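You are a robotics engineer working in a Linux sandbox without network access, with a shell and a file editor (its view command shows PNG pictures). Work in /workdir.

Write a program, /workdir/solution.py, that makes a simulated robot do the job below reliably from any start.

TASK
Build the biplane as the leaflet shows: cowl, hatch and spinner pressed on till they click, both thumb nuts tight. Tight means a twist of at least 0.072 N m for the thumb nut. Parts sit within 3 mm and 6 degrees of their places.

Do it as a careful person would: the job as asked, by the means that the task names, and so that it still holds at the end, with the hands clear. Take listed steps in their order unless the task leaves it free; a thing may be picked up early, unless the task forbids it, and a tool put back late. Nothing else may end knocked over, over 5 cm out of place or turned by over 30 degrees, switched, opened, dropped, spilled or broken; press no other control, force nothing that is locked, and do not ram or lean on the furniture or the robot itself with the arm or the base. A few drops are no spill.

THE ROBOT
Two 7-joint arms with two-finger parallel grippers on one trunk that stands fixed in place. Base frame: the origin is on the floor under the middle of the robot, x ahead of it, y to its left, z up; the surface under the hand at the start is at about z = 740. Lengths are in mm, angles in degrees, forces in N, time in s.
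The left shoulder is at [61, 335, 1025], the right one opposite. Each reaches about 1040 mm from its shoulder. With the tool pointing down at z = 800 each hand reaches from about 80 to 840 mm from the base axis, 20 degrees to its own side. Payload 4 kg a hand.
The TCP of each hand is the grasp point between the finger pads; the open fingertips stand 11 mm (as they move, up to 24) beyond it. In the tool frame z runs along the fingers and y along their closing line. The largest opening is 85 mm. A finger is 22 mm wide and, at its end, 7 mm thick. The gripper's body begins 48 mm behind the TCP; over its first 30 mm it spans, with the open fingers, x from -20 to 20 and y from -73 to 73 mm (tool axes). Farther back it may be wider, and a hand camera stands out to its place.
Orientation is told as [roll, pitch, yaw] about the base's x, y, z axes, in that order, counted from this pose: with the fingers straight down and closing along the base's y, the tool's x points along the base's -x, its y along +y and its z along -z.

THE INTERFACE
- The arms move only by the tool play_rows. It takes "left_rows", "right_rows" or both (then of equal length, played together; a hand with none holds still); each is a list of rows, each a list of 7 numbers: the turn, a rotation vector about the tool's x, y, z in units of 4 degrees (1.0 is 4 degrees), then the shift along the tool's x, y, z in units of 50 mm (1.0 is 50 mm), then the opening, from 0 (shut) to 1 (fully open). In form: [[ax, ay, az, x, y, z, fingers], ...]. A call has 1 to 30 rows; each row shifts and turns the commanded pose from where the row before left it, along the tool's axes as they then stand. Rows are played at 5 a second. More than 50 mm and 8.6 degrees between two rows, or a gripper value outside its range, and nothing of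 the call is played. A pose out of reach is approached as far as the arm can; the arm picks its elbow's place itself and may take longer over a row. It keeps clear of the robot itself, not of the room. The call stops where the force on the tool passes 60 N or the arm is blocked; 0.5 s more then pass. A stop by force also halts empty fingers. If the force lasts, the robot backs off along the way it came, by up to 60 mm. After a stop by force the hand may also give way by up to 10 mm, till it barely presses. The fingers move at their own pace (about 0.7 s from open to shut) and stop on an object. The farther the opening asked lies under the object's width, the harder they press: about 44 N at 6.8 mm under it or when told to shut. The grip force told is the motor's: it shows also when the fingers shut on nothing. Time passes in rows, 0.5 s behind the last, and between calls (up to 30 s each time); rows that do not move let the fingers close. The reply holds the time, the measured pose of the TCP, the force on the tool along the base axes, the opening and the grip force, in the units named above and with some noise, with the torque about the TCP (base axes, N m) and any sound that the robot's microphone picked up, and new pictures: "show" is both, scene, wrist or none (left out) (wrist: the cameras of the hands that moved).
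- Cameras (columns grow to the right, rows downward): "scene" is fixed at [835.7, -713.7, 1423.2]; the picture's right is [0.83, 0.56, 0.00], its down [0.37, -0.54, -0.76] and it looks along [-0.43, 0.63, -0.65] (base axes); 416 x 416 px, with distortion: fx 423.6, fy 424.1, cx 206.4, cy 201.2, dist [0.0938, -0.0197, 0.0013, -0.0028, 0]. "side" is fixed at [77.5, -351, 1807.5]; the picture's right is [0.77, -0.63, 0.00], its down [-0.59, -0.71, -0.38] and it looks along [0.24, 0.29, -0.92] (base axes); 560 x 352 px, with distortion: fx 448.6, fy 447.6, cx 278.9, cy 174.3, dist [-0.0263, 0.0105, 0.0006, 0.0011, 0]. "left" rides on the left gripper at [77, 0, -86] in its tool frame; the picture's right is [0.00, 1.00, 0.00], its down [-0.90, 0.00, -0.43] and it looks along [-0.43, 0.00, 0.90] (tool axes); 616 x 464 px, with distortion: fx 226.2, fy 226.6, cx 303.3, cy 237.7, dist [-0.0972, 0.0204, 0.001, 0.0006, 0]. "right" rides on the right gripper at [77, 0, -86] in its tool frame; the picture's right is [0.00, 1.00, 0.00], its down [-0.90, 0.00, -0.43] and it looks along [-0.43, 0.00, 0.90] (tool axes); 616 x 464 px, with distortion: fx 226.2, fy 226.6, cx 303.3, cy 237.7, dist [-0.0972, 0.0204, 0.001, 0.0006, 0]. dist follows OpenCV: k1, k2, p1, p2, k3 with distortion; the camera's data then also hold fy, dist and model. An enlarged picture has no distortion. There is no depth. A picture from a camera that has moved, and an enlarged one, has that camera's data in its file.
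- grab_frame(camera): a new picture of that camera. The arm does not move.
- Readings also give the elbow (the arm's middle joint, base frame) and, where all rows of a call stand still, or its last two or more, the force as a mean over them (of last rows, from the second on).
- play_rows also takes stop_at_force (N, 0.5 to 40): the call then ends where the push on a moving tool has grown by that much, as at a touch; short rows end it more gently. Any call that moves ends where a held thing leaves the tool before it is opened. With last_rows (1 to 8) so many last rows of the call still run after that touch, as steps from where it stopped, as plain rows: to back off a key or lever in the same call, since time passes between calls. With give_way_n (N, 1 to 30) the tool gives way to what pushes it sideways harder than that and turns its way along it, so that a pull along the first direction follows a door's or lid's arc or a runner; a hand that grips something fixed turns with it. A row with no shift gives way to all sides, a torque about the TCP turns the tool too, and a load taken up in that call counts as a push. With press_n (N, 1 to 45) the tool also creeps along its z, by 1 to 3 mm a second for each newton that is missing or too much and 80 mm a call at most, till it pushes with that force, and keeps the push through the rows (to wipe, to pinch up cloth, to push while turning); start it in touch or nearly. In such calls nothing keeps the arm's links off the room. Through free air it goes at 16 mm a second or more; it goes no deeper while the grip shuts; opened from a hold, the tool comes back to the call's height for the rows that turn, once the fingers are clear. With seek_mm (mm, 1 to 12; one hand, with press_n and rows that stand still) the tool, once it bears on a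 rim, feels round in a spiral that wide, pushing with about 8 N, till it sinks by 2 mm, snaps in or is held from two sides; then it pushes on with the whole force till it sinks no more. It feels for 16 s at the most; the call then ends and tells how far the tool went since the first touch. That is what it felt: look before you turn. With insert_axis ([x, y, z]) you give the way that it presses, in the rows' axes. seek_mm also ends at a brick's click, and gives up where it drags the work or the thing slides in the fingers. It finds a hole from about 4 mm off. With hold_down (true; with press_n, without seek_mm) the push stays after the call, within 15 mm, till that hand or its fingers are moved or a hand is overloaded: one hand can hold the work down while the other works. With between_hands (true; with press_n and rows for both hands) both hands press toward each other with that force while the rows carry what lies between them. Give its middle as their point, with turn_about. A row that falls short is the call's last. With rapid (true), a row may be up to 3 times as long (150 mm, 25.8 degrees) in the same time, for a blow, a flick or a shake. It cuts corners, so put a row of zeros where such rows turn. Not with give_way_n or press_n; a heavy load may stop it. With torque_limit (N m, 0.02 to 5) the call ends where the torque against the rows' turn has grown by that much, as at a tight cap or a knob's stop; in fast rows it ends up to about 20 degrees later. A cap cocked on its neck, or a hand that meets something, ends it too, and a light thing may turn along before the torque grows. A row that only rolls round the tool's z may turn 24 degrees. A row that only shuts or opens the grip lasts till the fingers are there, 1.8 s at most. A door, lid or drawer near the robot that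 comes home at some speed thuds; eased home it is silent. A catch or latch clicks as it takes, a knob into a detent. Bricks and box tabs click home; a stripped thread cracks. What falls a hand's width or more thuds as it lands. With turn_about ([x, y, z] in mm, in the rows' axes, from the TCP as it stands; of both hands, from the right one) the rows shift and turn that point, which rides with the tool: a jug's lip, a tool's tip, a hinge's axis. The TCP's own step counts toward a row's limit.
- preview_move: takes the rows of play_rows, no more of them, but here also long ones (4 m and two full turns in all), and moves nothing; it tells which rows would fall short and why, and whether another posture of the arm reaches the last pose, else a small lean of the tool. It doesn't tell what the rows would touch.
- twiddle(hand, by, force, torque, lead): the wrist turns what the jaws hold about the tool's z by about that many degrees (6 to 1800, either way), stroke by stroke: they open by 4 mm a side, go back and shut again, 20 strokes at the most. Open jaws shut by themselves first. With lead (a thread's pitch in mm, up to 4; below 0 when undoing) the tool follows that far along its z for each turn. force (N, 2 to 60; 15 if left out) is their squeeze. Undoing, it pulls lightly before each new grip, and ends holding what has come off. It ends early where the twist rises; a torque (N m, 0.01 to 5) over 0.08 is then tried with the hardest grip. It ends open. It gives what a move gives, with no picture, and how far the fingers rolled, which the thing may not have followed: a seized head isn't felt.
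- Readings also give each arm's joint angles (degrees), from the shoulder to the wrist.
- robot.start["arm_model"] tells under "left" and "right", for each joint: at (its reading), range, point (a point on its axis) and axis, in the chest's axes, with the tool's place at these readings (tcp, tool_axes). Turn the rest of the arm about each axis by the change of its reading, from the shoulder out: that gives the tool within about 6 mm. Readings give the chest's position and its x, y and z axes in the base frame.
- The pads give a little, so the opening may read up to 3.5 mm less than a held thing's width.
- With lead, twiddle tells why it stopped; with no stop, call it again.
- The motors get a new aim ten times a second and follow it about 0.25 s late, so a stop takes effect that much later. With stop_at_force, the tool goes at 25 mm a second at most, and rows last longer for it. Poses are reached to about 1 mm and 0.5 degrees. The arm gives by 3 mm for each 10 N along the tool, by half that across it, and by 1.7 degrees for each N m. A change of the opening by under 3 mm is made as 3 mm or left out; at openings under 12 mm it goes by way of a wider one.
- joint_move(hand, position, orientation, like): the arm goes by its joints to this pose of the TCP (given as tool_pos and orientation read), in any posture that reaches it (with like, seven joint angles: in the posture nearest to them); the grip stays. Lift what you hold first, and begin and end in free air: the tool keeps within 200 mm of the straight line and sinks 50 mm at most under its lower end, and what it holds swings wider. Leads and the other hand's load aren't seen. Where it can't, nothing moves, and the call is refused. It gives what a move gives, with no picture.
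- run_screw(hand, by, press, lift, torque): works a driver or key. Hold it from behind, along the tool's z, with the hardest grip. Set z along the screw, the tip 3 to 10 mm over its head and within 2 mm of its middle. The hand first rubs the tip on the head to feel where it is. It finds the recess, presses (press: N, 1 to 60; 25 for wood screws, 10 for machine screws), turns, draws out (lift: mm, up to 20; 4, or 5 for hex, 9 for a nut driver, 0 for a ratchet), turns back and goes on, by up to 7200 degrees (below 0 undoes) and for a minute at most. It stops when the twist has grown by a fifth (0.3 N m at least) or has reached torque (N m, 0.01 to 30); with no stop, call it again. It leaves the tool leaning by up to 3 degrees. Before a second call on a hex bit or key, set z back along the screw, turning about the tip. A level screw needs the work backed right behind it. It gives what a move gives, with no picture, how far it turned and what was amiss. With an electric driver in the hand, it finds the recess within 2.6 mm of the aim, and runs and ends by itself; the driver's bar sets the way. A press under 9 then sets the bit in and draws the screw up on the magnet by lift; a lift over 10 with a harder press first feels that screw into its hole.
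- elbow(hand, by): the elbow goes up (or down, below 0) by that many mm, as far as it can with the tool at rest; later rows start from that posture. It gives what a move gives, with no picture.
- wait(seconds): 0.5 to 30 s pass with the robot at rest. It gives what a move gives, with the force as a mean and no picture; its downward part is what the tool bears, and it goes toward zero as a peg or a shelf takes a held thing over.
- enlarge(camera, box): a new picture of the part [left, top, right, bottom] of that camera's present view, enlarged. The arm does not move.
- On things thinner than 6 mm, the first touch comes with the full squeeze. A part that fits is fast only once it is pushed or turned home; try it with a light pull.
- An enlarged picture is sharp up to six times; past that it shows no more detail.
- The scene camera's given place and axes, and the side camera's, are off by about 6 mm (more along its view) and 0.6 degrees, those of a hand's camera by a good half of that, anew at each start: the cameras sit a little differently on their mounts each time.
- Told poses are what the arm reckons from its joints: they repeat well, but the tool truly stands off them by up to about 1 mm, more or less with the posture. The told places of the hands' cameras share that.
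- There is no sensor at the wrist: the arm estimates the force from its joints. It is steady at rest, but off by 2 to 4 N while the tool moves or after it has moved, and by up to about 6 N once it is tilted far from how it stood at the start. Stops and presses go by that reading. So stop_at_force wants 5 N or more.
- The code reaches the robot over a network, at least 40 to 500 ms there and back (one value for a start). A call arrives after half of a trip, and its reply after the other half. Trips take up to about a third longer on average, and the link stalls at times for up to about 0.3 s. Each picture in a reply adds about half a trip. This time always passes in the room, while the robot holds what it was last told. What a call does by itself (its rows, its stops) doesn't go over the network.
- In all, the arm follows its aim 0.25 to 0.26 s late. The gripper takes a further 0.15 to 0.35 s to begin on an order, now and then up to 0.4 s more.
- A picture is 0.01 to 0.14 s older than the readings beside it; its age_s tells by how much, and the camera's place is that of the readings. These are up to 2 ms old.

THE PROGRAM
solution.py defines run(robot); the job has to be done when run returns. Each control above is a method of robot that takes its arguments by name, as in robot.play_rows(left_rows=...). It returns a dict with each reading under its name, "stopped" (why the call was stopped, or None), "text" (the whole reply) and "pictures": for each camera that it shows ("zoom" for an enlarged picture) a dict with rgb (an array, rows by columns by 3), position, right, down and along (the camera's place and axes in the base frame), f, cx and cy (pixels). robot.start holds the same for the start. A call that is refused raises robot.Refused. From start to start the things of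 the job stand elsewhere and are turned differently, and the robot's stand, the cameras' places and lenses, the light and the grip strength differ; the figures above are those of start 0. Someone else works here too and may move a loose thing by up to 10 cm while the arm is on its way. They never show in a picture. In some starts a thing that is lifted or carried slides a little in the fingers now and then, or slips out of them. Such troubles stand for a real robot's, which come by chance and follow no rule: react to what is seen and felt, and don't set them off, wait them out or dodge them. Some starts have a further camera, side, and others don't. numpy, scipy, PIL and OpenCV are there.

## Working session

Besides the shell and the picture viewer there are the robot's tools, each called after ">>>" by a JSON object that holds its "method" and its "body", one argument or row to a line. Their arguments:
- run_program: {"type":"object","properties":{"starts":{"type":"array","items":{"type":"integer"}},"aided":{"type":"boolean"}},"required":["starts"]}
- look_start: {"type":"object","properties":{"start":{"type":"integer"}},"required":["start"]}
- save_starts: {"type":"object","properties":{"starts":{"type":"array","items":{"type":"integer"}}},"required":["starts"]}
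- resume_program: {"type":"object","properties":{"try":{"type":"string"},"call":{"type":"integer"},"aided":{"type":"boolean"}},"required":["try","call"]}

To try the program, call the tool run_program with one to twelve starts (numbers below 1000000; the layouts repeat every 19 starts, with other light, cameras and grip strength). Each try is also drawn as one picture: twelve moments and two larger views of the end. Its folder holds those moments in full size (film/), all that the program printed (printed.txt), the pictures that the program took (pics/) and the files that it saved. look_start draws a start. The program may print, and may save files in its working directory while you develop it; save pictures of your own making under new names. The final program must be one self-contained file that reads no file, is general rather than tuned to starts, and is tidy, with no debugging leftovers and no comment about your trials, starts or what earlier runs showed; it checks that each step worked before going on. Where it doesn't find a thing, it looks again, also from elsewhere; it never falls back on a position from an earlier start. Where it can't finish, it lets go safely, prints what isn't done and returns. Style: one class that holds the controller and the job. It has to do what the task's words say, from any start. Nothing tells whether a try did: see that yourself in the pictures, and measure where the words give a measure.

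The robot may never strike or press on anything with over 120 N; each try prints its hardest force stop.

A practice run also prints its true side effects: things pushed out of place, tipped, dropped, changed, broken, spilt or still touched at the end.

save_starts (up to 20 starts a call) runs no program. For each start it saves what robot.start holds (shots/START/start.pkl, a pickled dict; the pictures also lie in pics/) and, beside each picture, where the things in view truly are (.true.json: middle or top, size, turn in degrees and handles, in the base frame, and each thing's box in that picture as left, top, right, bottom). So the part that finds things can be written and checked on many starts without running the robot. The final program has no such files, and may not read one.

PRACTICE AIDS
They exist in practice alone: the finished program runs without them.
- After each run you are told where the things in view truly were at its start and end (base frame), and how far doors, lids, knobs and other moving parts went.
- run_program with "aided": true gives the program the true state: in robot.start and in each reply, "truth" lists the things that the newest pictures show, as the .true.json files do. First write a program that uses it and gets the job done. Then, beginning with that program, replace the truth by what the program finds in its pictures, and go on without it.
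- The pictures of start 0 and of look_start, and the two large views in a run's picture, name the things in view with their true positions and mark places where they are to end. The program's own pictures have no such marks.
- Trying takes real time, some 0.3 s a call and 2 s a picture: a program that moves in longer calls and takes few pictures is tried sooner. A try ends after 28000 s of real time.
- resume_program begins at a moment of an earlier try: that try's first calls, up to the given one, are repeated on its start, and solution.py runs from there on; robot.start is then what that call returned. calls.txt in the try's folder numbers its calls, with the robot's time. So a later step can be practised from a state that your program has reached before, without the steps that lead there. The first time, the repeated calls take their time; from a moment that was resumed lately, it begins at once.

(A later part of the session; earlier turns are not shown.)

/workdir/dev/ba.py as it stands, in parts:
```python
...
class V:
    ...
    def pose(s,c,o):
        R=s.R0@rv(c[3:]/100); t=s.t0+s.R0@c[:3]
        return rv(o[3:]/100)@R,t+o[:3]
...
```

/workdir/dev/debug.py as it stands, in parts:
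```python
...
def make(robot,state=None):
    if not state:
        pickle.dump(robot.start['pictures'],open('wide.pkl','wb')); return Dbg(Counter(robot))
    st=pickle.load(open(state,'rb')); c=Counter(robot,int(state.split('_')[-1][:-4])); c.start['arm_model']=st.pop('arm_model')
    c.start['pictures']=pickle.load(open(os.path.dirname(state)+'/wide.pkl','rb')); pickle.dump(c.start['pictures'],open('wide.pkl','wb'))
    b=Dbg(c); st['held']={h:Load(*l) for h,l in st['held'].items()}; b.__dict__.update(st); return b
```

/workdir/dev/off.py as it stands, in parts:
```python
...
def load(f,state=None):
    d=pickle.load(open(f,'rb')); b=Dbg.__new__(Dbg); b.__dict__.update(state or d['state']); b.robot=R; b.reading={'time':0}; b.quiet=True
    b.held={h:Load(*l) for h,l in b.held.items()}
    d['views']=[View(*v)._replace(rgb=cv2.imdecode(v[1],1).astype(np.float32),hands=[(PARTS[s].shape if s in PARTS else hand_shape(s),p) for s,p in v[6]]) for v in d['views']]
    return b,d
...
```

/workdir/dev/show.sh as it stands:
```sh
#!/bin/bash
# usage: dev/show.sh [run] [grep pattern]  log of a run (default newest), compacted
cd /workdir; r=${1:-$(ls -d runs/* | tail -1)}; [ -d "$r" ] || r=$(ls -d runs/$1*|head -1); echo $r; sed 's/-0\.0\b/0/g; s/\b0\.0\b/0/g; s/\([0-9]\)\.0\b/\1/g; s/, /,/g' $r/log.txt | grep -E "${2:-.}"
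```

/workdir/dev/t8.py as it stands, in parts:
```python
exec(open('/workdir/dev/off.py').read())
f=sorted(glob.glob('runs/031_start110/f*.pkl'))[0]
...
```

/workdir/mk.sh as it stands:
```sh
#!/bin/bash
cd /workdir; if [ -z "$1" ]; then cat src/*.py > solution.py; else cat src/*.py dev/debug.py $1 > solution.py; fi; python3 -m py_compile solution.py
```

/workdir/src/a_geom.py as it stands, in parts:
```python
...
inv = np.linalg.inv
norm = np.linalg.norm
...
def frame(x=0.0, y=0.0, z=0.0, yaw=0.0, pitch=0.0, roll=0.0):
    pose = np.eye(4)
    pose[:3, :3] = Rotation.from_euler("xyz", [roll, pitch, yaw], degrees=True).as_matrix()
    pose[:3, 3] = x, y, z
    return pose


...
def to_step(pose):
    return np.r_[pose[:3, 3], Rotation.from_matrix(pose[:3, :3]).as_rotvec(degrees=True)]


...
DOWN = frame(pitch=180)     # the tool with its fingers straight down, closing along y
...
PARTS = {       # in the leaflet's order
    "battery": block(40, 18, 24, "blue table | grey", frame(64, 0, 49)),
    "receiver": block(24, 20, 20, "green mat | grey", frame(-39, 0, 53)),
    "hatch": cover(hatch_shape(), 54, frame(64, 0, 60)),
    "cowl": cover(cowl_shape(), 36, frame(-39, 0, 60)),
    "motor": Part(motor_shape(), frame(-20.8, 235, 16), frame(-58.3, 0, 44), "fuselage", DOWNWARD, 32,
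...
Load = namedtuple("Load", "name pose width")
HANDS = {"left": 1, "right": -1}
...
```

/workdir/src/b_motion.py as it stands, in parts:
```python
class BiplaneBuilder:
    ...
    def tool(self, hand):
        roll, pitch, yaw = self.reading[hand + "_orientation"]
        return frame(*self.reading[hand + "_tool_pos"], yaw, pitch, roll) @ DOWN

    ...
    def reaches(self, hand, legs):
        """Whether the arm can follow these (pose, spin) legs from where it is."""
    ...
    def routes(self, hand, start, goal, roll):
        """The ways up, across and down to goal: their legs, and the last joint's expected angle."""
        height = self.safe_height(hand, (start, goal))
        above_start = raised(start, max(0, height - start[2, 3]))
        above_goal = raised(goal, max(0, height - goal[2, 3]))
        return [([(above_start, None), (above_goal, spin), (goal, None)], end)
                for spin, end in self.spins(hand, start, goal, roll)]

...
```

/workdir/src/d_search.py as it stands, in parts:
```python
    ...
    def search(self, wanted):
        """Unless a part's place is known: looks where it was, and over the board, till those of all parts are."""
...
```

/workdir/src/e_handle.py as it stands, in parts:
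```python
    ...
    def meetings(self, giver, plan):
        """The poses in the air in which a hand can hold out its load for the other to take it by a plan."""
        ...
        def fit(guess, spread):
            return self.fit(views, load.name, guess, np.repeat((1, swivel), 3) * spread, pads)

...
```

```bash
cd /workdir && for r in runs/031_* runs/033_*; do dev/show.sh $r | sed -n '/MOUNT left wing/,/DONE right wing/p' | grep -E "push|wiggle|RELEASE .* wing rel|DONE" | grep -v nut | sed 's/.*\] push/push/; s/.*\] wiggle/wiggle/; s/ w .*//; s/.*RELEASE.*seat/REL/; s/.*DONE.*seat/DONE/; s/ dF.*//' | tr '\n' ';'; echo " $r"; done | grep DONE | cut -c1-270; dev/show.sh 033_start144 | sed -n '/MOUNT fin/,$p' | grep -v "watch\|fingers [a-z]* [0-9][0-9]\|feed clear\|CHECK\|fuselage" | cut -c1-190 | head -24
```

```text
push stopped left [-1,-6.2,-0.3];REL [0.8,-2.8,0.9,-0.1,0,-0.1];DONE [-0.6,-0.4,1.4,-1.4,0.1,0.1];push stopped left [-0.6,4.3,0.2];REL [0.5,4.5,0.8,0.2,-0.1,0];DONE [0.6,0.4,0.1,0.3,-0.8,-0.4]; runs/031_start102
push stopped left [-0.1,-0.7,-3.5];push stopped left [0.3,-5.9,-0.9];REL [-0.7,-3.1,1.6,0.2,-0.1,-0.4];DONE [-0.9,-0.7,0.8,-1.1,0.9,-0.5];push stopped left [-0.4,4.6,-0.7];REL [0.2,4.4,1.1,0,-0.2,0.1];DONE [0.2,0.7,1.1,1.2,-0.6,-0.1]; runs/031_start106
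push stopped left [-0.3,-5.6,-0.5];REL [0.4,-3.3,0.4,0.2,0.1,0];DONE [1.4,1.5,0.4,-1.8,-0.3,0.5];push stopped left [-0.8,5.7,-0.1];REL [0.6,3.3,0.6,0,-0.2,0.1];DONE [-1.4,-0.9,1,1.3,-0.2,-1]; runs/031_start110
push stopped left [-0.4,-5.8,0];REL [-0.1,-3.2,0.6,0,-0.1,-0.4];DONE [1.4,-0.3,0.3,-1.2,-0.4,0];push stopped left [0.4,7.1,-0.8];REL [-0.6,1.8,0.5,-0.1,-0.2,0.2];DONE [-0.4,-1.4,0.3,1.6,0,0.2]; runs/033_start133
push stopped left [0,-8.5,-0.3];REL [0,-0.6,0.6,0.1,0,0.1];DONE [-1.3,-0.3,0.8,-1.2,-0.3,-0.5];push stopped left [-0.1,19.5,-1];wiggle 0.6 [-0.4,1.2,-0.3] [-1,1,0];push stopped left [0,17.7,-0.9];push stopped left [-0.1,5.2,-0.1];REL [-0.1,4,0.9,-0.3,-0.1,-0.1];DONE [0.
push stopped left [-0.2,-7.8,0.3];REL [0.2,-1.2,1.2,0.1,0.2,0];DONE [0.2,-0.1,1,-0.6,-0.2,0];push stopped left [0.4,4.6,-1];REL [-0.8,4.3,1.7,0.4,-0.2,0.3];DONE [-0.9,0.6,1.9,1.5,0.3,0.1]; runs/033_start136
push stopped left [-0.2,0.1,-3.8];push stopped left [-0.2,-6,0];REL [0,-2.7,0.3,-0.3,-0.3,0.2];DONE [-0.3,0.4,0.7,-1.8,-0.3,-0.1];push stopped left [-0.2,6.2,0.1];REL [0.3,2.9,1,-0.1,-0.2,-0.1];DONE [-0.5,-0.2,0.6,1,0.3,0.5]; runs/033_start137
push stopped left [0,-7.7,-0.2];REL [-0.1,-1.4,0.8,0.3,0.2,0];DONE [0.1,-0.3,0.8,-1.1,0.1,-0.1];push free left [-0.6,4.5,-0.3];REL [1,1.9,1.2,0.3,0,-0.1];DONE [0.3,-2.4,0.6,1.5,-0.2,0.2]; runs/033_start138
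push stopped left [0,-1.1,-4.2];push stopped left [-1,-20.7,-0.4];wiggle 0.6 [-0.7,0.4,-0.2] [-1,2,2];push free left [-1.3,-0.3,-1.1];REL [1.6,-9.4,1.6,-0.3,0.4,0.3];push stopped left [0.1,0,-4.5];push stopped left [-0.6,-7.5,0.1];REL [0.5,-1.5,0.1,0.2,0.2,0];DONE [0.1,
push stopped left [0.4,-6,-0.7];REL [-0.4,-3,1.5,0.2,-0.1,0];DONE [-0.4,0,1.3,-0.9,0.1,0.2];push stopped left [-0.4,4.7,-0.5];REL [0,4,1.1,0.3,0.1,0.4];DONE [0.4,0.3,0.6,1,-0.2,-0.3]; runs/033_start140
push stopped left [-0.5,-0.5,-3.9];push stopped left [0,-23.6,0];wiggle 1.6 [0.3,-0.7,0] [0,-1,2];push stopped left [-0.3,-22.7,-0.2];push stopped left [-0.8,-23.9,0.1];wiggle 1.6 [-0.2,-1.1,0.3] [-1,1,1];push stopped left [-0.9,-21.7,0];push stopped left [0.4,0.1,-4.4]
push stopped left [-1.1,-7.8,-0.4];REL [0.4,-1.3,0.9,0.1,0,0.2];DONE [-0.2,0.3,0.4,-1.1,0.3,0.3];push stopped left [-0.4,5.6,0.1];REL [0.3,3.4,0,0,0.1,0.1];DONE [0.1,-0.1,0.9,1.5,-0.4,-0.3]; runs/033_start142
push stopped left [-0.9,1,-3.4];push stopped left [-0.2,-8.3,-0.3];REL [0.1,-0.7,0.5,-0.1,-0.2,0];DONE [-0.5,0.6,0.4,-1.8,-0.5,0.2];push stopped left [-0.2,5.8,-0.1];REL [0.1,3.4,0.8,0.1,-0.1,0];DONE [-0.3,0.3,-0.1,1,-0.4,-0.3]; runs/033_start151
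[1066s c581] ==== MOUNT fin
[1071s c585] PLAN fin left grip [5,0,18,0,0,0] gap 16 from [163.2,178.6,11,0,0,0] lean 0 to [165.7,-0.7,66,0,0,0.1] 0.9s
[1076s c588] fit94 fin 0.87 doubt 0.24 d [-0.4,0,0,0.1,0,0.8]
[1082s c591] fingers left 0 -> 4.1 18.5
   c594 play_rows {'stopped': 'stopped in row 8 (left hand): the held thing left the tool','heard': 'thud'}
[1088s c595] !! TROUBLE fin RuntimeError('the fin slipped out of the fingers')
[1112s c607] PLANE [-0.3,-0.8,0,0,0,0] True
[1137s c619] cand97 fin [[163,77]]
[1162s c631] rec98 fin 0.83 [165.8,92.6,2.6,90.4,-1.4,-0.6] awk 150 2.5s
[1162s c631] NO PLAN fin 0.0s
[1171s c637] PLAN fin left grip [0,-2,-12,-69,69,69] gap 16 from [165.8,92.6,2.5,90,-1,-1] lean 0 to None 0.2s
[1179s c640] fit99 fin 0.96 doubt 0.18 d [0.2,-0.1,0.1,0,0,0.3]
[1185s c643] fingers left 0 -> 22.1 21.8
[1185s c643] way out [11,11,3]
[1190s c646] HAND OVER left [5,0,18,0,0,0]
[1190s c696] !! TROUBLE fin RuntimeError('the hands cannot meet to turn the fin over')
[1190s c696] LAY DOWN fin
[1218s c701] push stopped left [0,0,-4.1] dF [0,-1,1] w 22.1
[1218s c701] RELEASE fin at [-102.9,358.4,2.1,90,-0.5,-0.7] awk 150
[1243s c714] PLANE [0,-1,0,0,0,0] True
[1254s c722] rec102 fin 0.80 [-103.4,358.4,2.8,90.1,-1.4,-0.6] awk 150 2.9s
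[1254s c722] NO PLAN fin 0.0s
[1262s c728] PLAN fin left grip [0,-2,-12,-69,69,69] gap 16 from [-103.4,358.4,2.8,90,-1,-1] lean 0 to None 0.1s
[1271s c731] fit103 fin 0.81 doubt 0.13 d [-0.1,-0.5,0.1,0,0,0.1]
```

```bash
cd /workdir && dev/show.sh 033_start138 | sed -n '/MOUNT right wing/,/DONE right wing/p' | cut -c1-220; cat > /tmp/x.py <<'EOF'
exec(open('/workdir/dev/off.py').read())
import re
for r in sorted(glob.glob('runs/033_*')):
    log=open(r+'/log.txt').read().split('\n')
    for i,l in enumerate(log):
        m=re.search(r'fit(\d+) (left|right) wing',l)
        if m and 'feed clear' in log[i+1]:
            n=m[2]+' wing'; b,d=load(f"{r}/f{int(m[1]):03d}_{n.replace(' ','')}.pkl")
            if len(d['views'])<2: print(r,n,'one view'); continue
            p=d['pose']; piv=p@frame(1.5,-15*HANDS[m[2]],4)
            out=[]
            for v in d['views']:
                f=b.fit([v],n,p,(1.5,1.5,1.5,.05,.05,.05),piv); out.append(f"{f.score:.2f} {to_step(inv(piv)@f.pose@inv(p)@piv)[:3].round(1)}")
            f=b.fit(d['views'][1:],n,p,(1.5,1.5,1.5,1,1,1),piv); out.append(f"{f.score:.2f} {to_step(inv(piv)@f.pose@inv(p)@piv).round(1)}")
            print(r[-3:],n,*out,re.search(r'push.*?\]',log[i+2])[0][5:] if 'push' in log[i+2] else '')
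EOF
python3 /tmp/x.py
```

```text
[791s c512] ==== MOUNT right wing
[804s c517] PLAN right wing right grip [5,-68,-4,0,0,90] gap 10 from [79,-239.2,12,0,0,0] lean 0 to [-1,-20.4,25,0,0,-0.1] 9.7s
[809s c520] fit97 right wing 0.98 doubt 0.09 d [0.4,1.8,0.4,0,0,0.2]
[816s c523] fingers right 0 -> 57.9 40.1
[833s c530] watch True [-40,48,178] [-0.1,-21.8,-90.2]
[834s c533] fit98 fuselage 0.00 doubt inf d [0,0,0,0,0,0]
[834s c533] fit99 fuselage 0.87 doubt 0.21 d [0.2,-0.4,0.7,0.1,-0.1,0.1]
[834s c533] fit100 right wing 0.92 doubt 0.06 d [0.2,-0.6,-0.8,0.2,-0.1,-0.1]
[837s c534] feed clearance 4.65
   c540 play_rows {'right hand out of reach,approached as far as the arm can': 'row 26 (row 26: joint 1 at its end (1 is at the shoulder); short by 3 mm and 1 degrees)'}
[848s c540] push free left [-0.6,4.5,-0.3] dF [-2,-2,2] w 57.9
[849s c541] RELEASE right wing rel seat [1,1.9,1.2,0.3,0,-0.1]
[851s c542] fingers right 67.9 -> 68.5 0.1
[854s c546] fit101 fuselage 0.96 doubt 1.49 d [0,4.6,0.3,0,-0.1,0.3]
[854s c546] fit102 fuselage 0.81 doubt 0.21 d [0.1,3.6,0.3,-0.1,-0.1,0.3]
[854s c546] fit103 right wing 1.00 doubt 0.06 d [0.6,-2.5,-1.3,1.5,-0.1,0.2]
[854s c546] ==== DONE right wing True rel seat [0.3,-2.4,0.6,1.5,-0.2,0.2]
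133 left wing 0.92 [-0. -0. -0.] 0.94 [-1.6 -0.  -0. ] 0.93 [-1.5  0.1 -0.2  0.1  0.1  0. ] stopped left [-0.4, -5.8, 0.0]
133 right wing 0.94 [-0.  -0.   0.1] 0.94 [ 1.3 -0.1 -0.2] 0.94 [1.3 0.2 0.1 0.1 0.3 0. ] stopped left [0.4, 7.1, -0.8]
134 left wing 0.43 [0.1 0.1 0.3] 0.25 [ 0.1 -3.4 -1.7] 0.44 [ 0.3 -3.4 -3.1 -1.8 -0.  -0.3] stopped left [-0.0, -8.5, -0.3]
134 right wing 0.93 [-0.1  0.1 -0.1] 0.87 [ 0.1 -0.4 -0.1] 0.94 [0.2 0.2 0.  0.  1.3 0.1] stopped left [-0.1, 19.5, -1.0]
134 right wing 0.45 [ 1.7 -1.4  1.5] 0.43 [-0.2  0.6 -0.3] 0.43 [ 0.2  0.  -0.4  0.4  0.2 -0.4] stopped left [-0.1, 5.2, -0.1]
136 left wing 0.92 [ 0.  -0.2 -0.2] 0.91 [-0.7 -0.   0.1] 0.94 [-0.5 -0.2  0.2 -0.  -0.2  0.3] stopped left [-0.2, -7.8, 0.3]
136 right wing 0.93 [-0.1 -0.   0.1] 0.90 [ 0.7 -0.1 -0.1] 0.93 [ 0.9 -0.4 -0.3 -0.   0.2 -0.3] stopped left [0.4, 4.6, -1.0]
137 left wing 0.95 [0.3 0.4 0.9] 0.95 [-0.  -0.2  0. ] 0.96 [ 0.1 -0.1 -0.   0.   0.3  0. ] stopped left [-0.2, -6.0, 0.0]
137 right wing 0.96 [-0.3  0.2 -0.4] 0.95 [ 0.4 -0.3 -0.1] 0.94 [ 0.5  0.2  0.4  0.1  0.2 -0.1] stopped left [-0.2, 6.2, 0.1]
138 left wing 0.96 [-0.4  0.1  0.2] 0.94 [ 0.1  0.2 -0.1] 0.95 [ 0.1  0.2 -0.1 -0.   0.1 -0.1] stopped left [-0.0, -7.7, -0.2]
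138 right wing 0.93 [ 0.   0.2 -0.3] 0.92 [ 0.  -0.4 -0.1] 0.93 [-0.  -0.   0.3  0.2 -0.1  0. ] 
139 left wing 0.93 [-0.   0.1  0.3] 0.97 [ 0.1 -0.3  0.2] 0.95 [-0.1 -0.5  0.3 -0.  -0.  -0.1] stopped left [-1.0, -20.7, -0.4]
139 left wing 0.94 [-0.   0.1  0.2] 0.97 [ 0.1 -0.4  0.2] 0.96 [-0.1 -0.6  0.2  0.   0.2 -0.1] stopped left [-0.6, -7.5, 0.1]
139 right wing 0.95 [ 0.1 -0.3  0.5] 0.97 [-0.   0.9  0.3] 0.95 [-0.1  0.3 -0.2 -0.2  0.   0.1] stopped left [-0.7, 6.2, -0.1]
140 left wing 0.93 [-0.2  0.2  0.4] 0.91 [ 0.3  0.  -0. ] 0.95 [ 0.3 -0.3  0.1 -0.   0.4 -0.1] stopped left [0.4, -6.0, -0.7]
140 right wing 0.93 [-0.2  0.4 -0.6] 0.94 [ 0.  -0.4 -0.2] 0.94 [-0.  -0.2  0.1  0.1 -0.1  0. ] stopped left [-0.4, 4.7, -0.5]
141 left wing 0.92 [ 0.  0. -0.] 0.91 [-0.1  0.1 -0.1] 0.96 [ 0.1  0.4 -0.3  0.1 -0.1  0.3] stopped left [0.0, -23.6, -0.0]
141 left wing 0.94 [0.1 0.2 0.4] 0.90 [-0.1 -0.  -0. ] 0.94 [ 0.2  0.3 -0.3  0.1  0.   0.3] stopped left [-0.8, -23.9, 0.1]
141 left wing 0.92 [0.  0.1 0.2] 0.92 [-0.2  0.  -0. ] 0.95 [ 0.1  0.4 -0.4  0.1 -0.   0.3] stopped left [0.2, -6.7, -0.3]
141 right wing 0.89 [ 0.   0.2 -0.3] 0.90 [-0.1  0.4  0.4] 0.95 [ 0.  -0.1  1.3  0.6  0.4 -0.1] stopped left [0.3, 4.2, 0.3]
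142 left wing 0.92 [-0.  -0.1 -0.1] 0.97 [ 0.1 -0.3  0.2] 0.94 [-0.1 -0.6  0.4 -0.1  0.  -0.1] stopped left [-1.1, -7.8, -0.4]
142 right wing 0.96 [-0.1 -0.2  0.3] 0.96 [ 0.1  0.1 -0. ] 0.94 [-0.1 -0.2 -0.4 -0.1  0.2  0.2] stopped left [-0.4, 5.6, 0.1]
151 left wing 0.92 [-0.1  0.2  0.4] 0.89 [ 0.1 -1.1  0.3] 0.92 [ 0.  -0.6 -0.3  0.3  0.1 -0. ] stopped left [-0.2, -8.3, -0.3]
151 right wing 0.95 [ 0.1  0.2 -0.3] 0.94 [-0.1 -0.2 -0. ] 0.94 [-0.1  0.4  0.6  0.2  0.2 -0. ] stopped left [-0.2, 5.8, -0.1]
```

```bash
cd /workdir && dev/show.sh 033_start141 | sed -n '/MOUNT left wing/,/DONE left wing/p' | grep -v "fingers [a-z]* [0-9][0-9]\|feed clear\|CHECK\|nut" | cut -c1-130; dev/show.sh 033_start134 | sed -n '/MOUNT right wing/,/DONE right wing/p' | grep -v "fingers [a-z]* [0-9][0-9]\|feed clear\|CHECK\|nut" | cut -c1-130 | head -16
```

```text
[989s c580] ==== MOUNT left wing
[1026s c591] fingers right 0 -> 17.6 37.8
[1042s c597] push stopped left [-0.5,-0.5,-3.9] dF [0,-1,1] w 17.6
[1065s c611] PLAN left wing left grip [5,68,-4,0,0,-90] gap 16 from [158.7,239.3,12,0,0,0] lean 0 to [1.5,17.1,25,0,0,-0.3] 2.4s
[1069s c614] fit137 left wing 0.99 doubt 0.10 d [0.7,-1.5,0.5,-0.1,0,-0.2]
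[1075s c617] fingers left 0 -> 58.1 37.8
[1085s c622] watch True [-39,-52,179] [-0.3,-21.8,89.9]
[1086s c625] fit138 fuselage 0.00 doubt inf d [0,0,0,0,0,0]
[1086s c625] fit139 fuselage 0.95 doubt 0.18 d [-1.2,0.9,0.2,0.1,-0.2,-0.1]
[1086s c625] fit140 left wing 0.92 doubt 0.06 d [0.8,-0.9,-0.4,-0.1,0,0]
[1098s c633] push stopped left [0,-23.6,0] dF [1,2,0] w 58.1
[1104s c634] wiggle 1.6 [0.3,-0.7,0] [0,-1,2]
[1107s c636] push stopped left [-0.3,-22.7,-0.2] dF [0,1,-1] w 58.1
[1112s c642] fit141 fuselage 0.00 doubt inf d [0,0,0,0,0,0]
[1112s c642] fit142 fuselage 0.65 doubt 0.33 d [1.7,-1.9,-0.5,0.6,0.6,-1.2]
[1112s c642] fit143 left wing 0.93 doubt 0.06 d [-0.2,-0.1,0.4,-0.1,0,0]
[1125s c650] push stopped left [-0.8,-23.9,0.1] dF [2,1,0] w 58.1
[1130s c651] wiggle 1.6 [-0.2,-1.1,0.3] [-1,1,1]
[1134s c653] push stopped left [-0.9,-21.7,0] dF [1,0,1] w 58.1
[1139s c659] fit144 fuselage 0.00 doubt inf d [0,0,0,0,0,0]
[1139s c659] fit145 fuselage 0.37 doubt 0.36 d [2.6,0.4,0,0,0,0.5]
[1139s c659] fit146 fuselage 0.00 doubt inf d [0,0,0,0,0,0]
[1139s c659] fit147 fuselage 0.40 doubt 0.43 d [7.6,-6.4,0.2,0,0.1,-5.3]
[1139s c659] !! TROUBLE left wing RuntimeError('the fuselage is not to be seen in its place')
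[1143s c661] LAY DOWN left wing
[1157s c666] push stopped left [0.4,0.1,-4.4] dF [-1,0,0] w 58.1
[1157s c666] RELEASE left wing at [158.6,239.1,12.6,-0.2,0.1,0.2] awk 0
[1179s c679] fit148 fuselage 0.60 doubt 0.19 d [5.8,-4.6,2.3,3.4,0,-5.6]
[1179s c679] fit149 fuselage 0.62 doubt 0.21 d [0,0,0.1,0,-0.1,0]
[1179s c679] fit150 fuselage 0.83 doubt 0.20 d [-1,-0.2,0.7,0,0.3,0.1]
[1179s c679] fit151 fuselage 0.82 doubt 0.20 d [0,0,0,0,0,0]
[1179s c679] PLANE [6,-7.6,3.1,3.4,0.1,-7.2] False
[1189s c683] fingers left 0 -> 38.1 37.3
[1189s c683] !! PATH left -0.9 7 hand of 8
[1191s c684] !! PATH left -8.97 10 hand of 11
[1199s c687] push stopped left [-1,0.6,-3.2] dF [1,-2,3] w 38.1
[1216s c697] fit152 fuselage 0.89 doubt 0.20 d [-0.2,-0.4,0.1,0,0,-0.3]
[1216s c697] fit153 fuselage 0.88 doubt 0.20 d [-0.1,0,0,0,0,0]
[1216s c697] PLANE [1,-1.1,0,0,0,-0.2] True
[1226s c705] rec154 left wing 0.94 [159.4,239.1,12.8,-0.4,-1.1,0.3] awk 2 2.4s
[1226s c707] PLAN left wing left grip [5,68,-4,0,0,-90] gap 16 from [159.3,239.1,12.5,0,0,0.3] lean 0 to [1.1,17.9,25,0,0,-0.2] 1.
[1237s c710] fit155 left wing 0.98 doubt 0.09 d [-0.3,0.1,0.3,0,0,-0.1]
[1243s c713] fingers left 0 -> 58.1 37.7
[1253s c718] watch True [-39,-51,179] [-0.3,-21.6,90.2]
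[1254s c721] fit156 fuselage 0.00 doubt inf d [0,0,0,0,0,0]
[1254s c721] fit157 fuselage 0.89 doubt 0.19 d [-0.8,1.1,0.3,0.1,-0.1,0.1]
[1254s c721] fit158 left wing 0.92 doubt 0.06 d [0.2,-0.9,-0.5,0,-0.3,0]
[1270s c729] push stopped left [0.2,-6.7,-0.3] dF [0,1,0] w 58.1
[1271s c730] RELEASE left wing rel seat [-0.3,-2.4,0.9,-0.1,-0.2,-0.1]
[1276s c735] fit159 fuselage 0.84 doubt 0.99 d [0.2,-2.9,0.2,-0.1,-0.1,-0.2]
[1276s c735] fit160 fuselage 0.93 doubt 0.18 d [0.1,-1.8,0.2,0.1,0,0]
[1276s c735] fit161 left wing 0.99 doubt 0.09 d [0.5,-0.8,-0.2,-1.7,-1.2,-0.3]
[1276s c735] ==== DONE left wing True rel seat [0.3,-0.9,1.5,-1.6,-1.2,-0.3]
[787s c545] ==== MOUNT right wing
[802s c549] PLAN right wing right grip [5,-68,-4,0,0,90] gap 10 from [79,-239.2,12,0,0,0] lean 0 to [0.6,-21.5,25,0,0,-0.1] 11.2s
[806s c552] fit137 right wing 0.98 doubt 0.09 d [0.3,-0.6,0.1,-0.1,0,0]
[812s c555] fingers right 0 -> 58.1 23.6
[821s c560] watch True [-39,48,178] [0,-22.1,-90]
[822s c563] fit138 fuselage 0.74 doubt 0.56 d [0.1,0.3,-0.1,0.1,-0.1,0.2]
[822s c563] fit139 fuselage 0.94 doubt 0.20 d [-0.6,-0.9,0.5,0.1,-0.3,-0.5]
[822s c563] fit140 right wing 0.89 doubt 0.06 d [-0.5,0.3,-2.2,-1.2,0.3,-0.1]
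[834s c571] push stopped left [-0.1,19.5,-1] dF [2,-1,-1] w 57.7
[839s c572] wiggle 0.6 [-0.4,1.2,-0.3] [-1,1,0]
[842s c574] push stopped left [0,17.7,-0.9] dF [0,-2,0] w 57.7
[846s c580] fit141 fuselage 0.89 doubt 1.50 d [0,1.8,0.2,0,0,0.1]
[846s c580] fit142 fuselage 0.93 doubt 0.21 d [-0.6,0.3,0.7,-0.4,-0.2,0.4]
[846s c580] fit143 right wing 0.76 doubt 0.08 d [0.2,0.2,-0.3,-0.3,-0.1,0.1]
[846s c580] fit144 right wing 0.80 doubt 0.08 d [0.3,0,-0.3,-1.4,-0.4,0.1]
[846s c580] fit145 right wing 0.78 doubt 0.07 d [0,0,0,-0.2,-0.1,0]
```

```bash
cd /workdir && cat > dev/e7.py <<'EOF'
def run(robot):
    st=pickle.load(open('/workdir/runs/033_start144/f099_fin.pkl','rb'))
    s=dict(st['state'],arm_model=pickle.load(open('/workdir/runs/033_start144/state_581.pkl','rb'))['arm_model'])
    pickle.dump(s,open('/workdir/runs/033_start144/state_646.pkl','wb'))
    b=make(robot,'/workdir/runs/033_start144/state_646.pkl'); n='fin'
    lying=st['pose']; b.aim={h:b.tool(h) for h in HANDS}
    print({h:(to_step(b.aim[h]@DOWN).round().tolist(),b.reading[h+'_joint angles']) for h in HANDS})
    plans=list(islice(b.plans(n,None,b.plane@PARTS[n].seat),3))
    g=[p for p in b.plans(n,lying,beside=plans[0].grip)]
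    g=min(g,key=lambda p:norm((p.pose@p.grip.tool-b.aim['left'])[:3,:3]))
    b.poses.pop(n,None); b.held={'left':Load(n,inv(g.grip.tool),22)}
    def why(h,goal):
        out=[]
        for legs,_ in b.routes(h,b.aim[h],goal,b.reading[h+'_joint angles'][6]):
            ok=b.reaches(h,legs); t=b.robot.lasttext
            import re
            m=re.search(r'row \d+: ([^;(]*)',t); out.append('OK' if ok else (m[1].strip()[:22] if m else t[:60])+('+post' if 'another posture' in t and 'no other' not in t else ''))
        return out
    k=0
    for pose in b.meetings('left',plans[0]):
        gt,tt=pose@g.grip.tool,pose@plans[0].grip.tool
        print(gt[:3,3].round(),'giver z',gt[:3,2].round(1),'x',gt[:3,0].round(1),why('left',gt),'taker x',tt[:3,0].round(1),why('right',tt),'flip',why('right',tt@frame(yaw=180)))
        if not k: print(b.robot.lasttext[:700]); k=1
    print('seat',why('right',plans[0].target@plans[0].grip.tool),why('left',plans[0].target@plans[0].grip.tool))
EOF
./mk.sh dev/e7.py
```

```text
(no output)
```

>>> {"method": "resume_program", "body": {
  "try": "033_start144",
  "call": 646
}}

```text
start 144: the program ran to its end; ended at 1206 s after 56 calls; force stops 0; side effects: biplane fin is still touched; picture: runs/034_start144/film.png
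truly, at the start (base frame, mm): lower wing middle [543.0, 331.0, 768.0], turned -90.0 degrees; lower wing middle [463.0, -261.0, 768.0], turned -90.0 degrees; wing strut middle [476.0, 170.0, 799.0], turned -90.0 degrees; wing strut middle [476.0, -100.0, 799.0], turned -90.0 degrees; upper wing middle [543.0, -205.0, 768.0], turned -90.0 degrees; tailplane middle [464.0, 340.0, 766.0], turned -90.0 degrees; tail fin middle [546.0, 214.0, 781.0], turned -90.0 degrees; micro receiver middle [402.0, 363.0, 762.0], turned -84.0 degrees; two-cell battery middle [277.0, -244.0, 764.0], turned 69.0 degrees; nose motor middle [337.0, 270.0, 768.0], turned -90.0 degrees; small propeller middle [359.0, 370.0, 782.0], turned -90.0 degrees; thumb nut middle [200.0, -291.0, 746.0], turned 159.0 degrees; thumb nut middle [383.0, -107.0, 758.0], turned -26.0 degrees; top cowl middle [265.0, 174.0, 761.0], turned -17.0 degrees; canopy hatch middle [282.0, -177.0, 766.0], turned 115.0 degrees; spinner cone middle [319.0, -305.0, 781.0], turned -90.0 degrees
truly, at the end (base frame, mm): lower wing middle [543.0, 331.0, 768.0], turned -90.0 degrees; lower wing middle [463.0, -261.0, 768.0], turned -90.0 degrees; wing strut middle [476.0, 170.0, 799.0], turned -90.0 degrees; wing strut middle [476.0, -100.0, 799.0], turned -90.0 degrees; upper wing middle [543.0, -205.0, 768.0], turned -90.0 degrees; tailplane middle [544.0, 34.0, 815.0], turned -90.0 degrees; tail fin middle [559.0, 119.0, 782.0], turned 11.0 degrees; micro receiver middle [341.0, 34.0, 816.0], turned -90.0 degrees; two-cell battery middle [444.0, 34.0, 813.0], turned 90.0 degrees; nose motor middle [301.0, 33.0, 796.0], turned -90.0 degrees; small propeller middle [289.0, 33.0, 796.0], turned -90.0 degrees;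 thumb nut middle [200.0, -291.0, 746.0], turned 159.0 degrees; thumb nut middle [383.0, -107.0, 758.0], turned -26.0 degrees; top cowl middle [341.0, 34.0, 822.0], turned 90.0 degrees; canopy hatch middle [445.0, 34.0, 826.0], turned 90.0 degrees; spinner cone middle [276.0, 33.0, 796.0], turned -89.0 degrees
{'left': ([558.0, 150.0, 804.0, 0.0, 0.0, 89.0], [11.7, 45.8, -13.7, 86.9, 12.9, 49.0, 60.9]), 'right': ([439.0, -423.0, 1031.0, -0.0, 0.0, 90.0], [130.3, -14.6, 138.4, 96.5, 10.2, 72.5, -84.1])}
[437. -98. 971.] giver z [ 0.  -0.7 -0.7] x [-0.  -0.7  0.7] ['OK'] taker x [-1. -0. -0.] ['OK', 'OK'] flip ['OK']
every row is in reach
[437. 242. 971.] giver z [ 0.  -0.7 -0.7] x [-0.  -0.7  0.7] ['OK'] taker x [-1. -0. -0.] ['joint 1 at its end+post', 'joint 1, 7 at its end+post'] flip ['the arm would meet the']
[437.  72. 971.] giver z [ 0.  -0.7 -0.7] x [-0.  -0.7  0.7] ['OK'] taker x [-1. -0. -0.] ['OK', 'OK'] flip ['OK']
[434. -98. 974.] giver z [-0.5 -0.7 -0.5] x [ 0.5 -0.7  0.5] ['OK'] taker x [-0.8 -0.   0.6] ['OK', 'joint 3, 7 at its end+post'] flip ['OK']
[434. 242. 974.] giver z [-0.5 -0.7 -0.5] x [ 0.5 -0.7  0.5] ['OK'] taker x [-0.8 -0.   0.6] ['the arm would meet the'] flip ['the arm would meet the']
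[434.  72. 974.] giver z [-0.5 -0.7 -0.5] x [ 0.5 -0.7  0.5] ['OK'] taker x [-0.8 -0.   0.6] ['OK', 'joint 1, 7 at its end+post'] flip ['OK']
[441. -98. 970.] giver z [ 0.5 -0.7 -0.5] x [-0.5 -0.7  0.5] ['OK'] taker x [-0.8 -0.  -0.6] ['joint 4 at its end+post', 'OK'] flip ['OK']
[441. 242. 970.] giver z [ 0.5 -0.7 -0.5] x [-0.5 -0.7  0.5] ['OK'] taker x [-0.8 -0.  -0.6] ['joint 1, 6 at its end+post', 'joint 1 at its end+post'] flip ['joint 1 at its end+post']
[441.  72. 970.] giver z [ 0.5 -0.7 -0.5] x [-0.5 -0.7  0.5] ['OK'] taker x [-0.8 -0.  -0.6] ['joint 1, 6 at its end+post', 'OK'] flip ['OK']
[434. -98. 980.] giver z [-0.7 -0.7 -0. ] x [ 0.7 -0.7  0. ] ['OK'] taker x [-0. -0.  1.] ['OK'] flip ['OK']
[434. 242. 980.] giver z [-0.7 -0.7 -0. ] x [ 0.7 -0.7  0. ] ['OK'] taker x [-0. -0.  1.] ['the arm would meet the'] flip ['the arm would meet the']
[434.  72. 980.] giver z [-0.7 -0.7 -0. ] x [ 0.7 -0.7  0. ] ['OK'] taker x [-0. -0.  1.] ['OK'] flip ['OK']
[446. -98. 973.] giver z [ 0.7 -0.7  0. ] x [-0.7 -0.7 -0. ] ['OK'] taker x [ 0. -0. -1.] ['joint 4 at its end', 'joint 1, 6 at its end'] flip ['joint 4 at its end']
[446.  72. 973.] giver z [ 0.7 -0.7  0. ] x [-0.7 -0.7 -0. ] ['joint 4 at its end'] taker x [ 0. -0. -1.] ['joint 4 at its end', 'joint 1, 6 at its end'] flip ['joint 1 at its end']
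seat ['joint 1 at its end+post', 'joint 1, 7 at its end+post'] ['OK', 'OK']
```

```bash
cd /workdir && dev/show.sh 033_start141 | grep -B6 -A8 "TROUBLE receiver" | grep -v "fuselage" | cut -c1-170;  dev/show.sh 033_start133 | grep -B5 -A12 "TROUBLE propeller" | grep -v "fuselage" | cut -c1-170; dev/show.sh 033_start142 | grep -B3 -A14 "TROUBLE right nut" | grep -v "fuselage" | cut -c1-170; python3 -c "
import pickle; m=pickle.load(open('/workdir/runs/033_start144/state_581.pkl','rb'))['arm_model']
for h in m: print(h,m[h]['range'],m[h]['at'])"; grep -h "PATH\|NOT ARR" runs/033_*/log.txt | awk '{print $4,$5,$6,$8}' | sort | uniq -c | sort -rn | head -20
```

```text
[253s c142] ==== DONE battery True rel seat [0,0.2,0.4,-0.1,0.4,-0.1]
[253s c142] CHECKPOINT before receiver call 142 real 292 cpu 34
[253s c142] ==== MOUNT receiver
[265s c147] PLAN receiver left grip [0,0,11,0,0,0] gap 16 from [-147.6,208.5,0.3,0,0,146.4] lean 0 to [-39.2,0.4,53,0,0,0.1] 2.0s
[272s c150] fit30 receiver 0.87 doubt 0.17 d [-0.2,0.3,0,0,0,0.1]
[278s c153] fingers left 0 -> 0 30
[278s c153] !! TROUBLE receiver RuntimeError('the fingers missed the receiver')
[279s c154] fingers left 6 -> 5.9 0
[302s c166] PLANE [0.1,-1.5,0,0,0,-0.1] True
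[321s c177] cand33 receiver [[-98,224]]
[339s c188] rec34 receiver 0.91 [-96.3,219.8,0.3,-0.1,-0.3,143.1] awk 1 3.8s
[339s c190] PLAN receiver left grip [0,0,11,0,0,0] gap 16 from [-96.4,219.8,0.3,0,0,143.1] lean 0 to [-38.9,-1.4,53,0,0,-0.1] 0.6s
[349s c193] fit35 receiver 0.87 doubt 0.20 d [0.1,0.3,0,0,0,0.5]
[480s c292] fit58 propeller 0.91 doubt 0.18 d [-1.1,-0.1,-0.1,0,0,-0.1]
   c294 play_rows {'left hand out of reach,approached as far as the arm can': 'row 5 (row 5: joint 3,7 at its end (1 is at the shoulder); short by 5 mm and 2 degrees)'}
   c295 play_rows {'stopped': 'stopped in row 1 (left hand): the held thing left the tool'}
[486s c296] !! NOT ARRIVED left [0.15,-1.12,-24.68,-1.01,-0.2,-0.29] None
[486s c296] fingers left 0 -> 0 32.8
[486s c296] !! TROUBLE propeller RuntimeError('the fingers missed the propeller')
[488s c297] fingers left 6 -> 6 0.2
[513s c310] PLANE [-1,0.5,0,0,0,0] True
[534s c321] rec61 propeller 0.82 [-15.6,335,31,13.4,-0.6,0.1] awk 27 3.5s
[534s c323] PLAN propeller left grip [-4,0,-7,0,0,0] gap 16 from [-15.6,335,31,13.4,-0.6,0.1] lean 13 to [-88.3,0.5,44,0,0,0] 0.3s
[544s c326] fit62 propeller 0.88 doubt 0.23 d [-0.4,-0.3,-0.1,0,0,-0.2]
[550s c329] fingers left 0 -> 80 41.3
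[550s c329] way out [-18,0,0]
[560s c337] watch True [-48,-149,148] [0.1,-22.3,114.7]
[561s c340] fit63 motor 0.97 doubt 0.39 d [1.4,0,0.2,0,-0.1,0]
[561s c340] fit64 motor 0.94 doubt 0.86 d [0.1,0.8,0.1,0,0,0]
[1173s c678] fit141 right nut 0.84 doubt 0.17 d [-0.8,-0.1,0,0,0,0]
[1178s c681] fingers right 0 -> 18 25.9
   c682 play_rows {'stopped': 'stopped in row 7 (right hand): the held thing left the tool'}
[1181s c683] !! TROUBLE right nut RuntimeError('the right nut slipped out of the fingers')
[1183s c684] fingers right 6 -> 5.9 0
[1201s c696] PLANE [-0.1,1.9,0,0,0,0.5] True
[1210s c704] rec144 right nut 0.86 [-128.4,-273.5,0.1,0.1,0.1,-19.1] awk 0 1.2s
[1210s c706] PLAN right nut right grip [0,0,4,0,0,0] gap 16 from [-128.4,-273.5,0.1,0,0,-170.1] lean 0 to [0.1,-22.1,120,0,0,90.5] 0.1s
[1216s c709] fit145 right nut 0.89 doubt 0.18 d [-0.1,-0.8,0,0,0,-0.1]
[1221s c712] fingers right 0 -> 17.3 26.4
[1231s c717] watch True [28,143,251] [0.7,-21.7,-90]
[1232s c720] fit146 upper wing 1.00 doubt 0.09 d [-1.3,-0.1,0.1,0.1,0,-0.3]
[1232s c720] fit147 upper wing 0.98 doubt 0.26 d [-1,-0.9,-0.2,0.1,0,0]
[1232s c720] fit148 right nut 0.79 doubt 0.12 d [0.3,0.4,0,0,0,0]
[1233s c721] feed clearance 3.05
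[1242s c728] push stopped left [0.1,0.7,-3.9] dF [1,-1,0] w 17.3
left [[-175.0, 175.0], [-126.0, 126.0], [-175.0, 175.0], [2.0, 145.0], [-175.0, 175.0], [-117.0, 117.0], [-175.0, 175.0]] [-10.29, 8.34, -32.38, 88.76, 4.51, 84.2, 157.75]
right [[-175.0, 175.0], [-126.0, 126.0], [-175.0, 175.0], [2.0, 145.0], [-175.0, 175.0], [-117.0, 117.0], [-175.0, 175.0]] [7.44, 19.32, -30.03, 78.14, 9.58, 85.05, 143.17]
      2 PATH right -0.12 hand
      1 PATH right -8.97 hand
      1 PATH right -5.9 other
      1 PATH right -4.93 hand
      1 PATH right -3.05 hand
      1 PATH right -2.05 hand
      1 PATH right -1.96 hand
      1 PATH right -1.75 hand
      1 PATH right -1.5 load
      1 PATH right -1.39 hand
      1 PATH right -1.09 hand
      1 PATH right -1.08 hand
      1 PATH right -1.07 hand
      1 PATH right -1.06 hand
      1 PATH right -0.65 hand
      1 PATH right -0.54 hand
      1 PATH right -0.35 hand
      1 PATH right -0.26 hand
      1 PATH right -0.25 hand
      1 PATH right -0.22 hand
```

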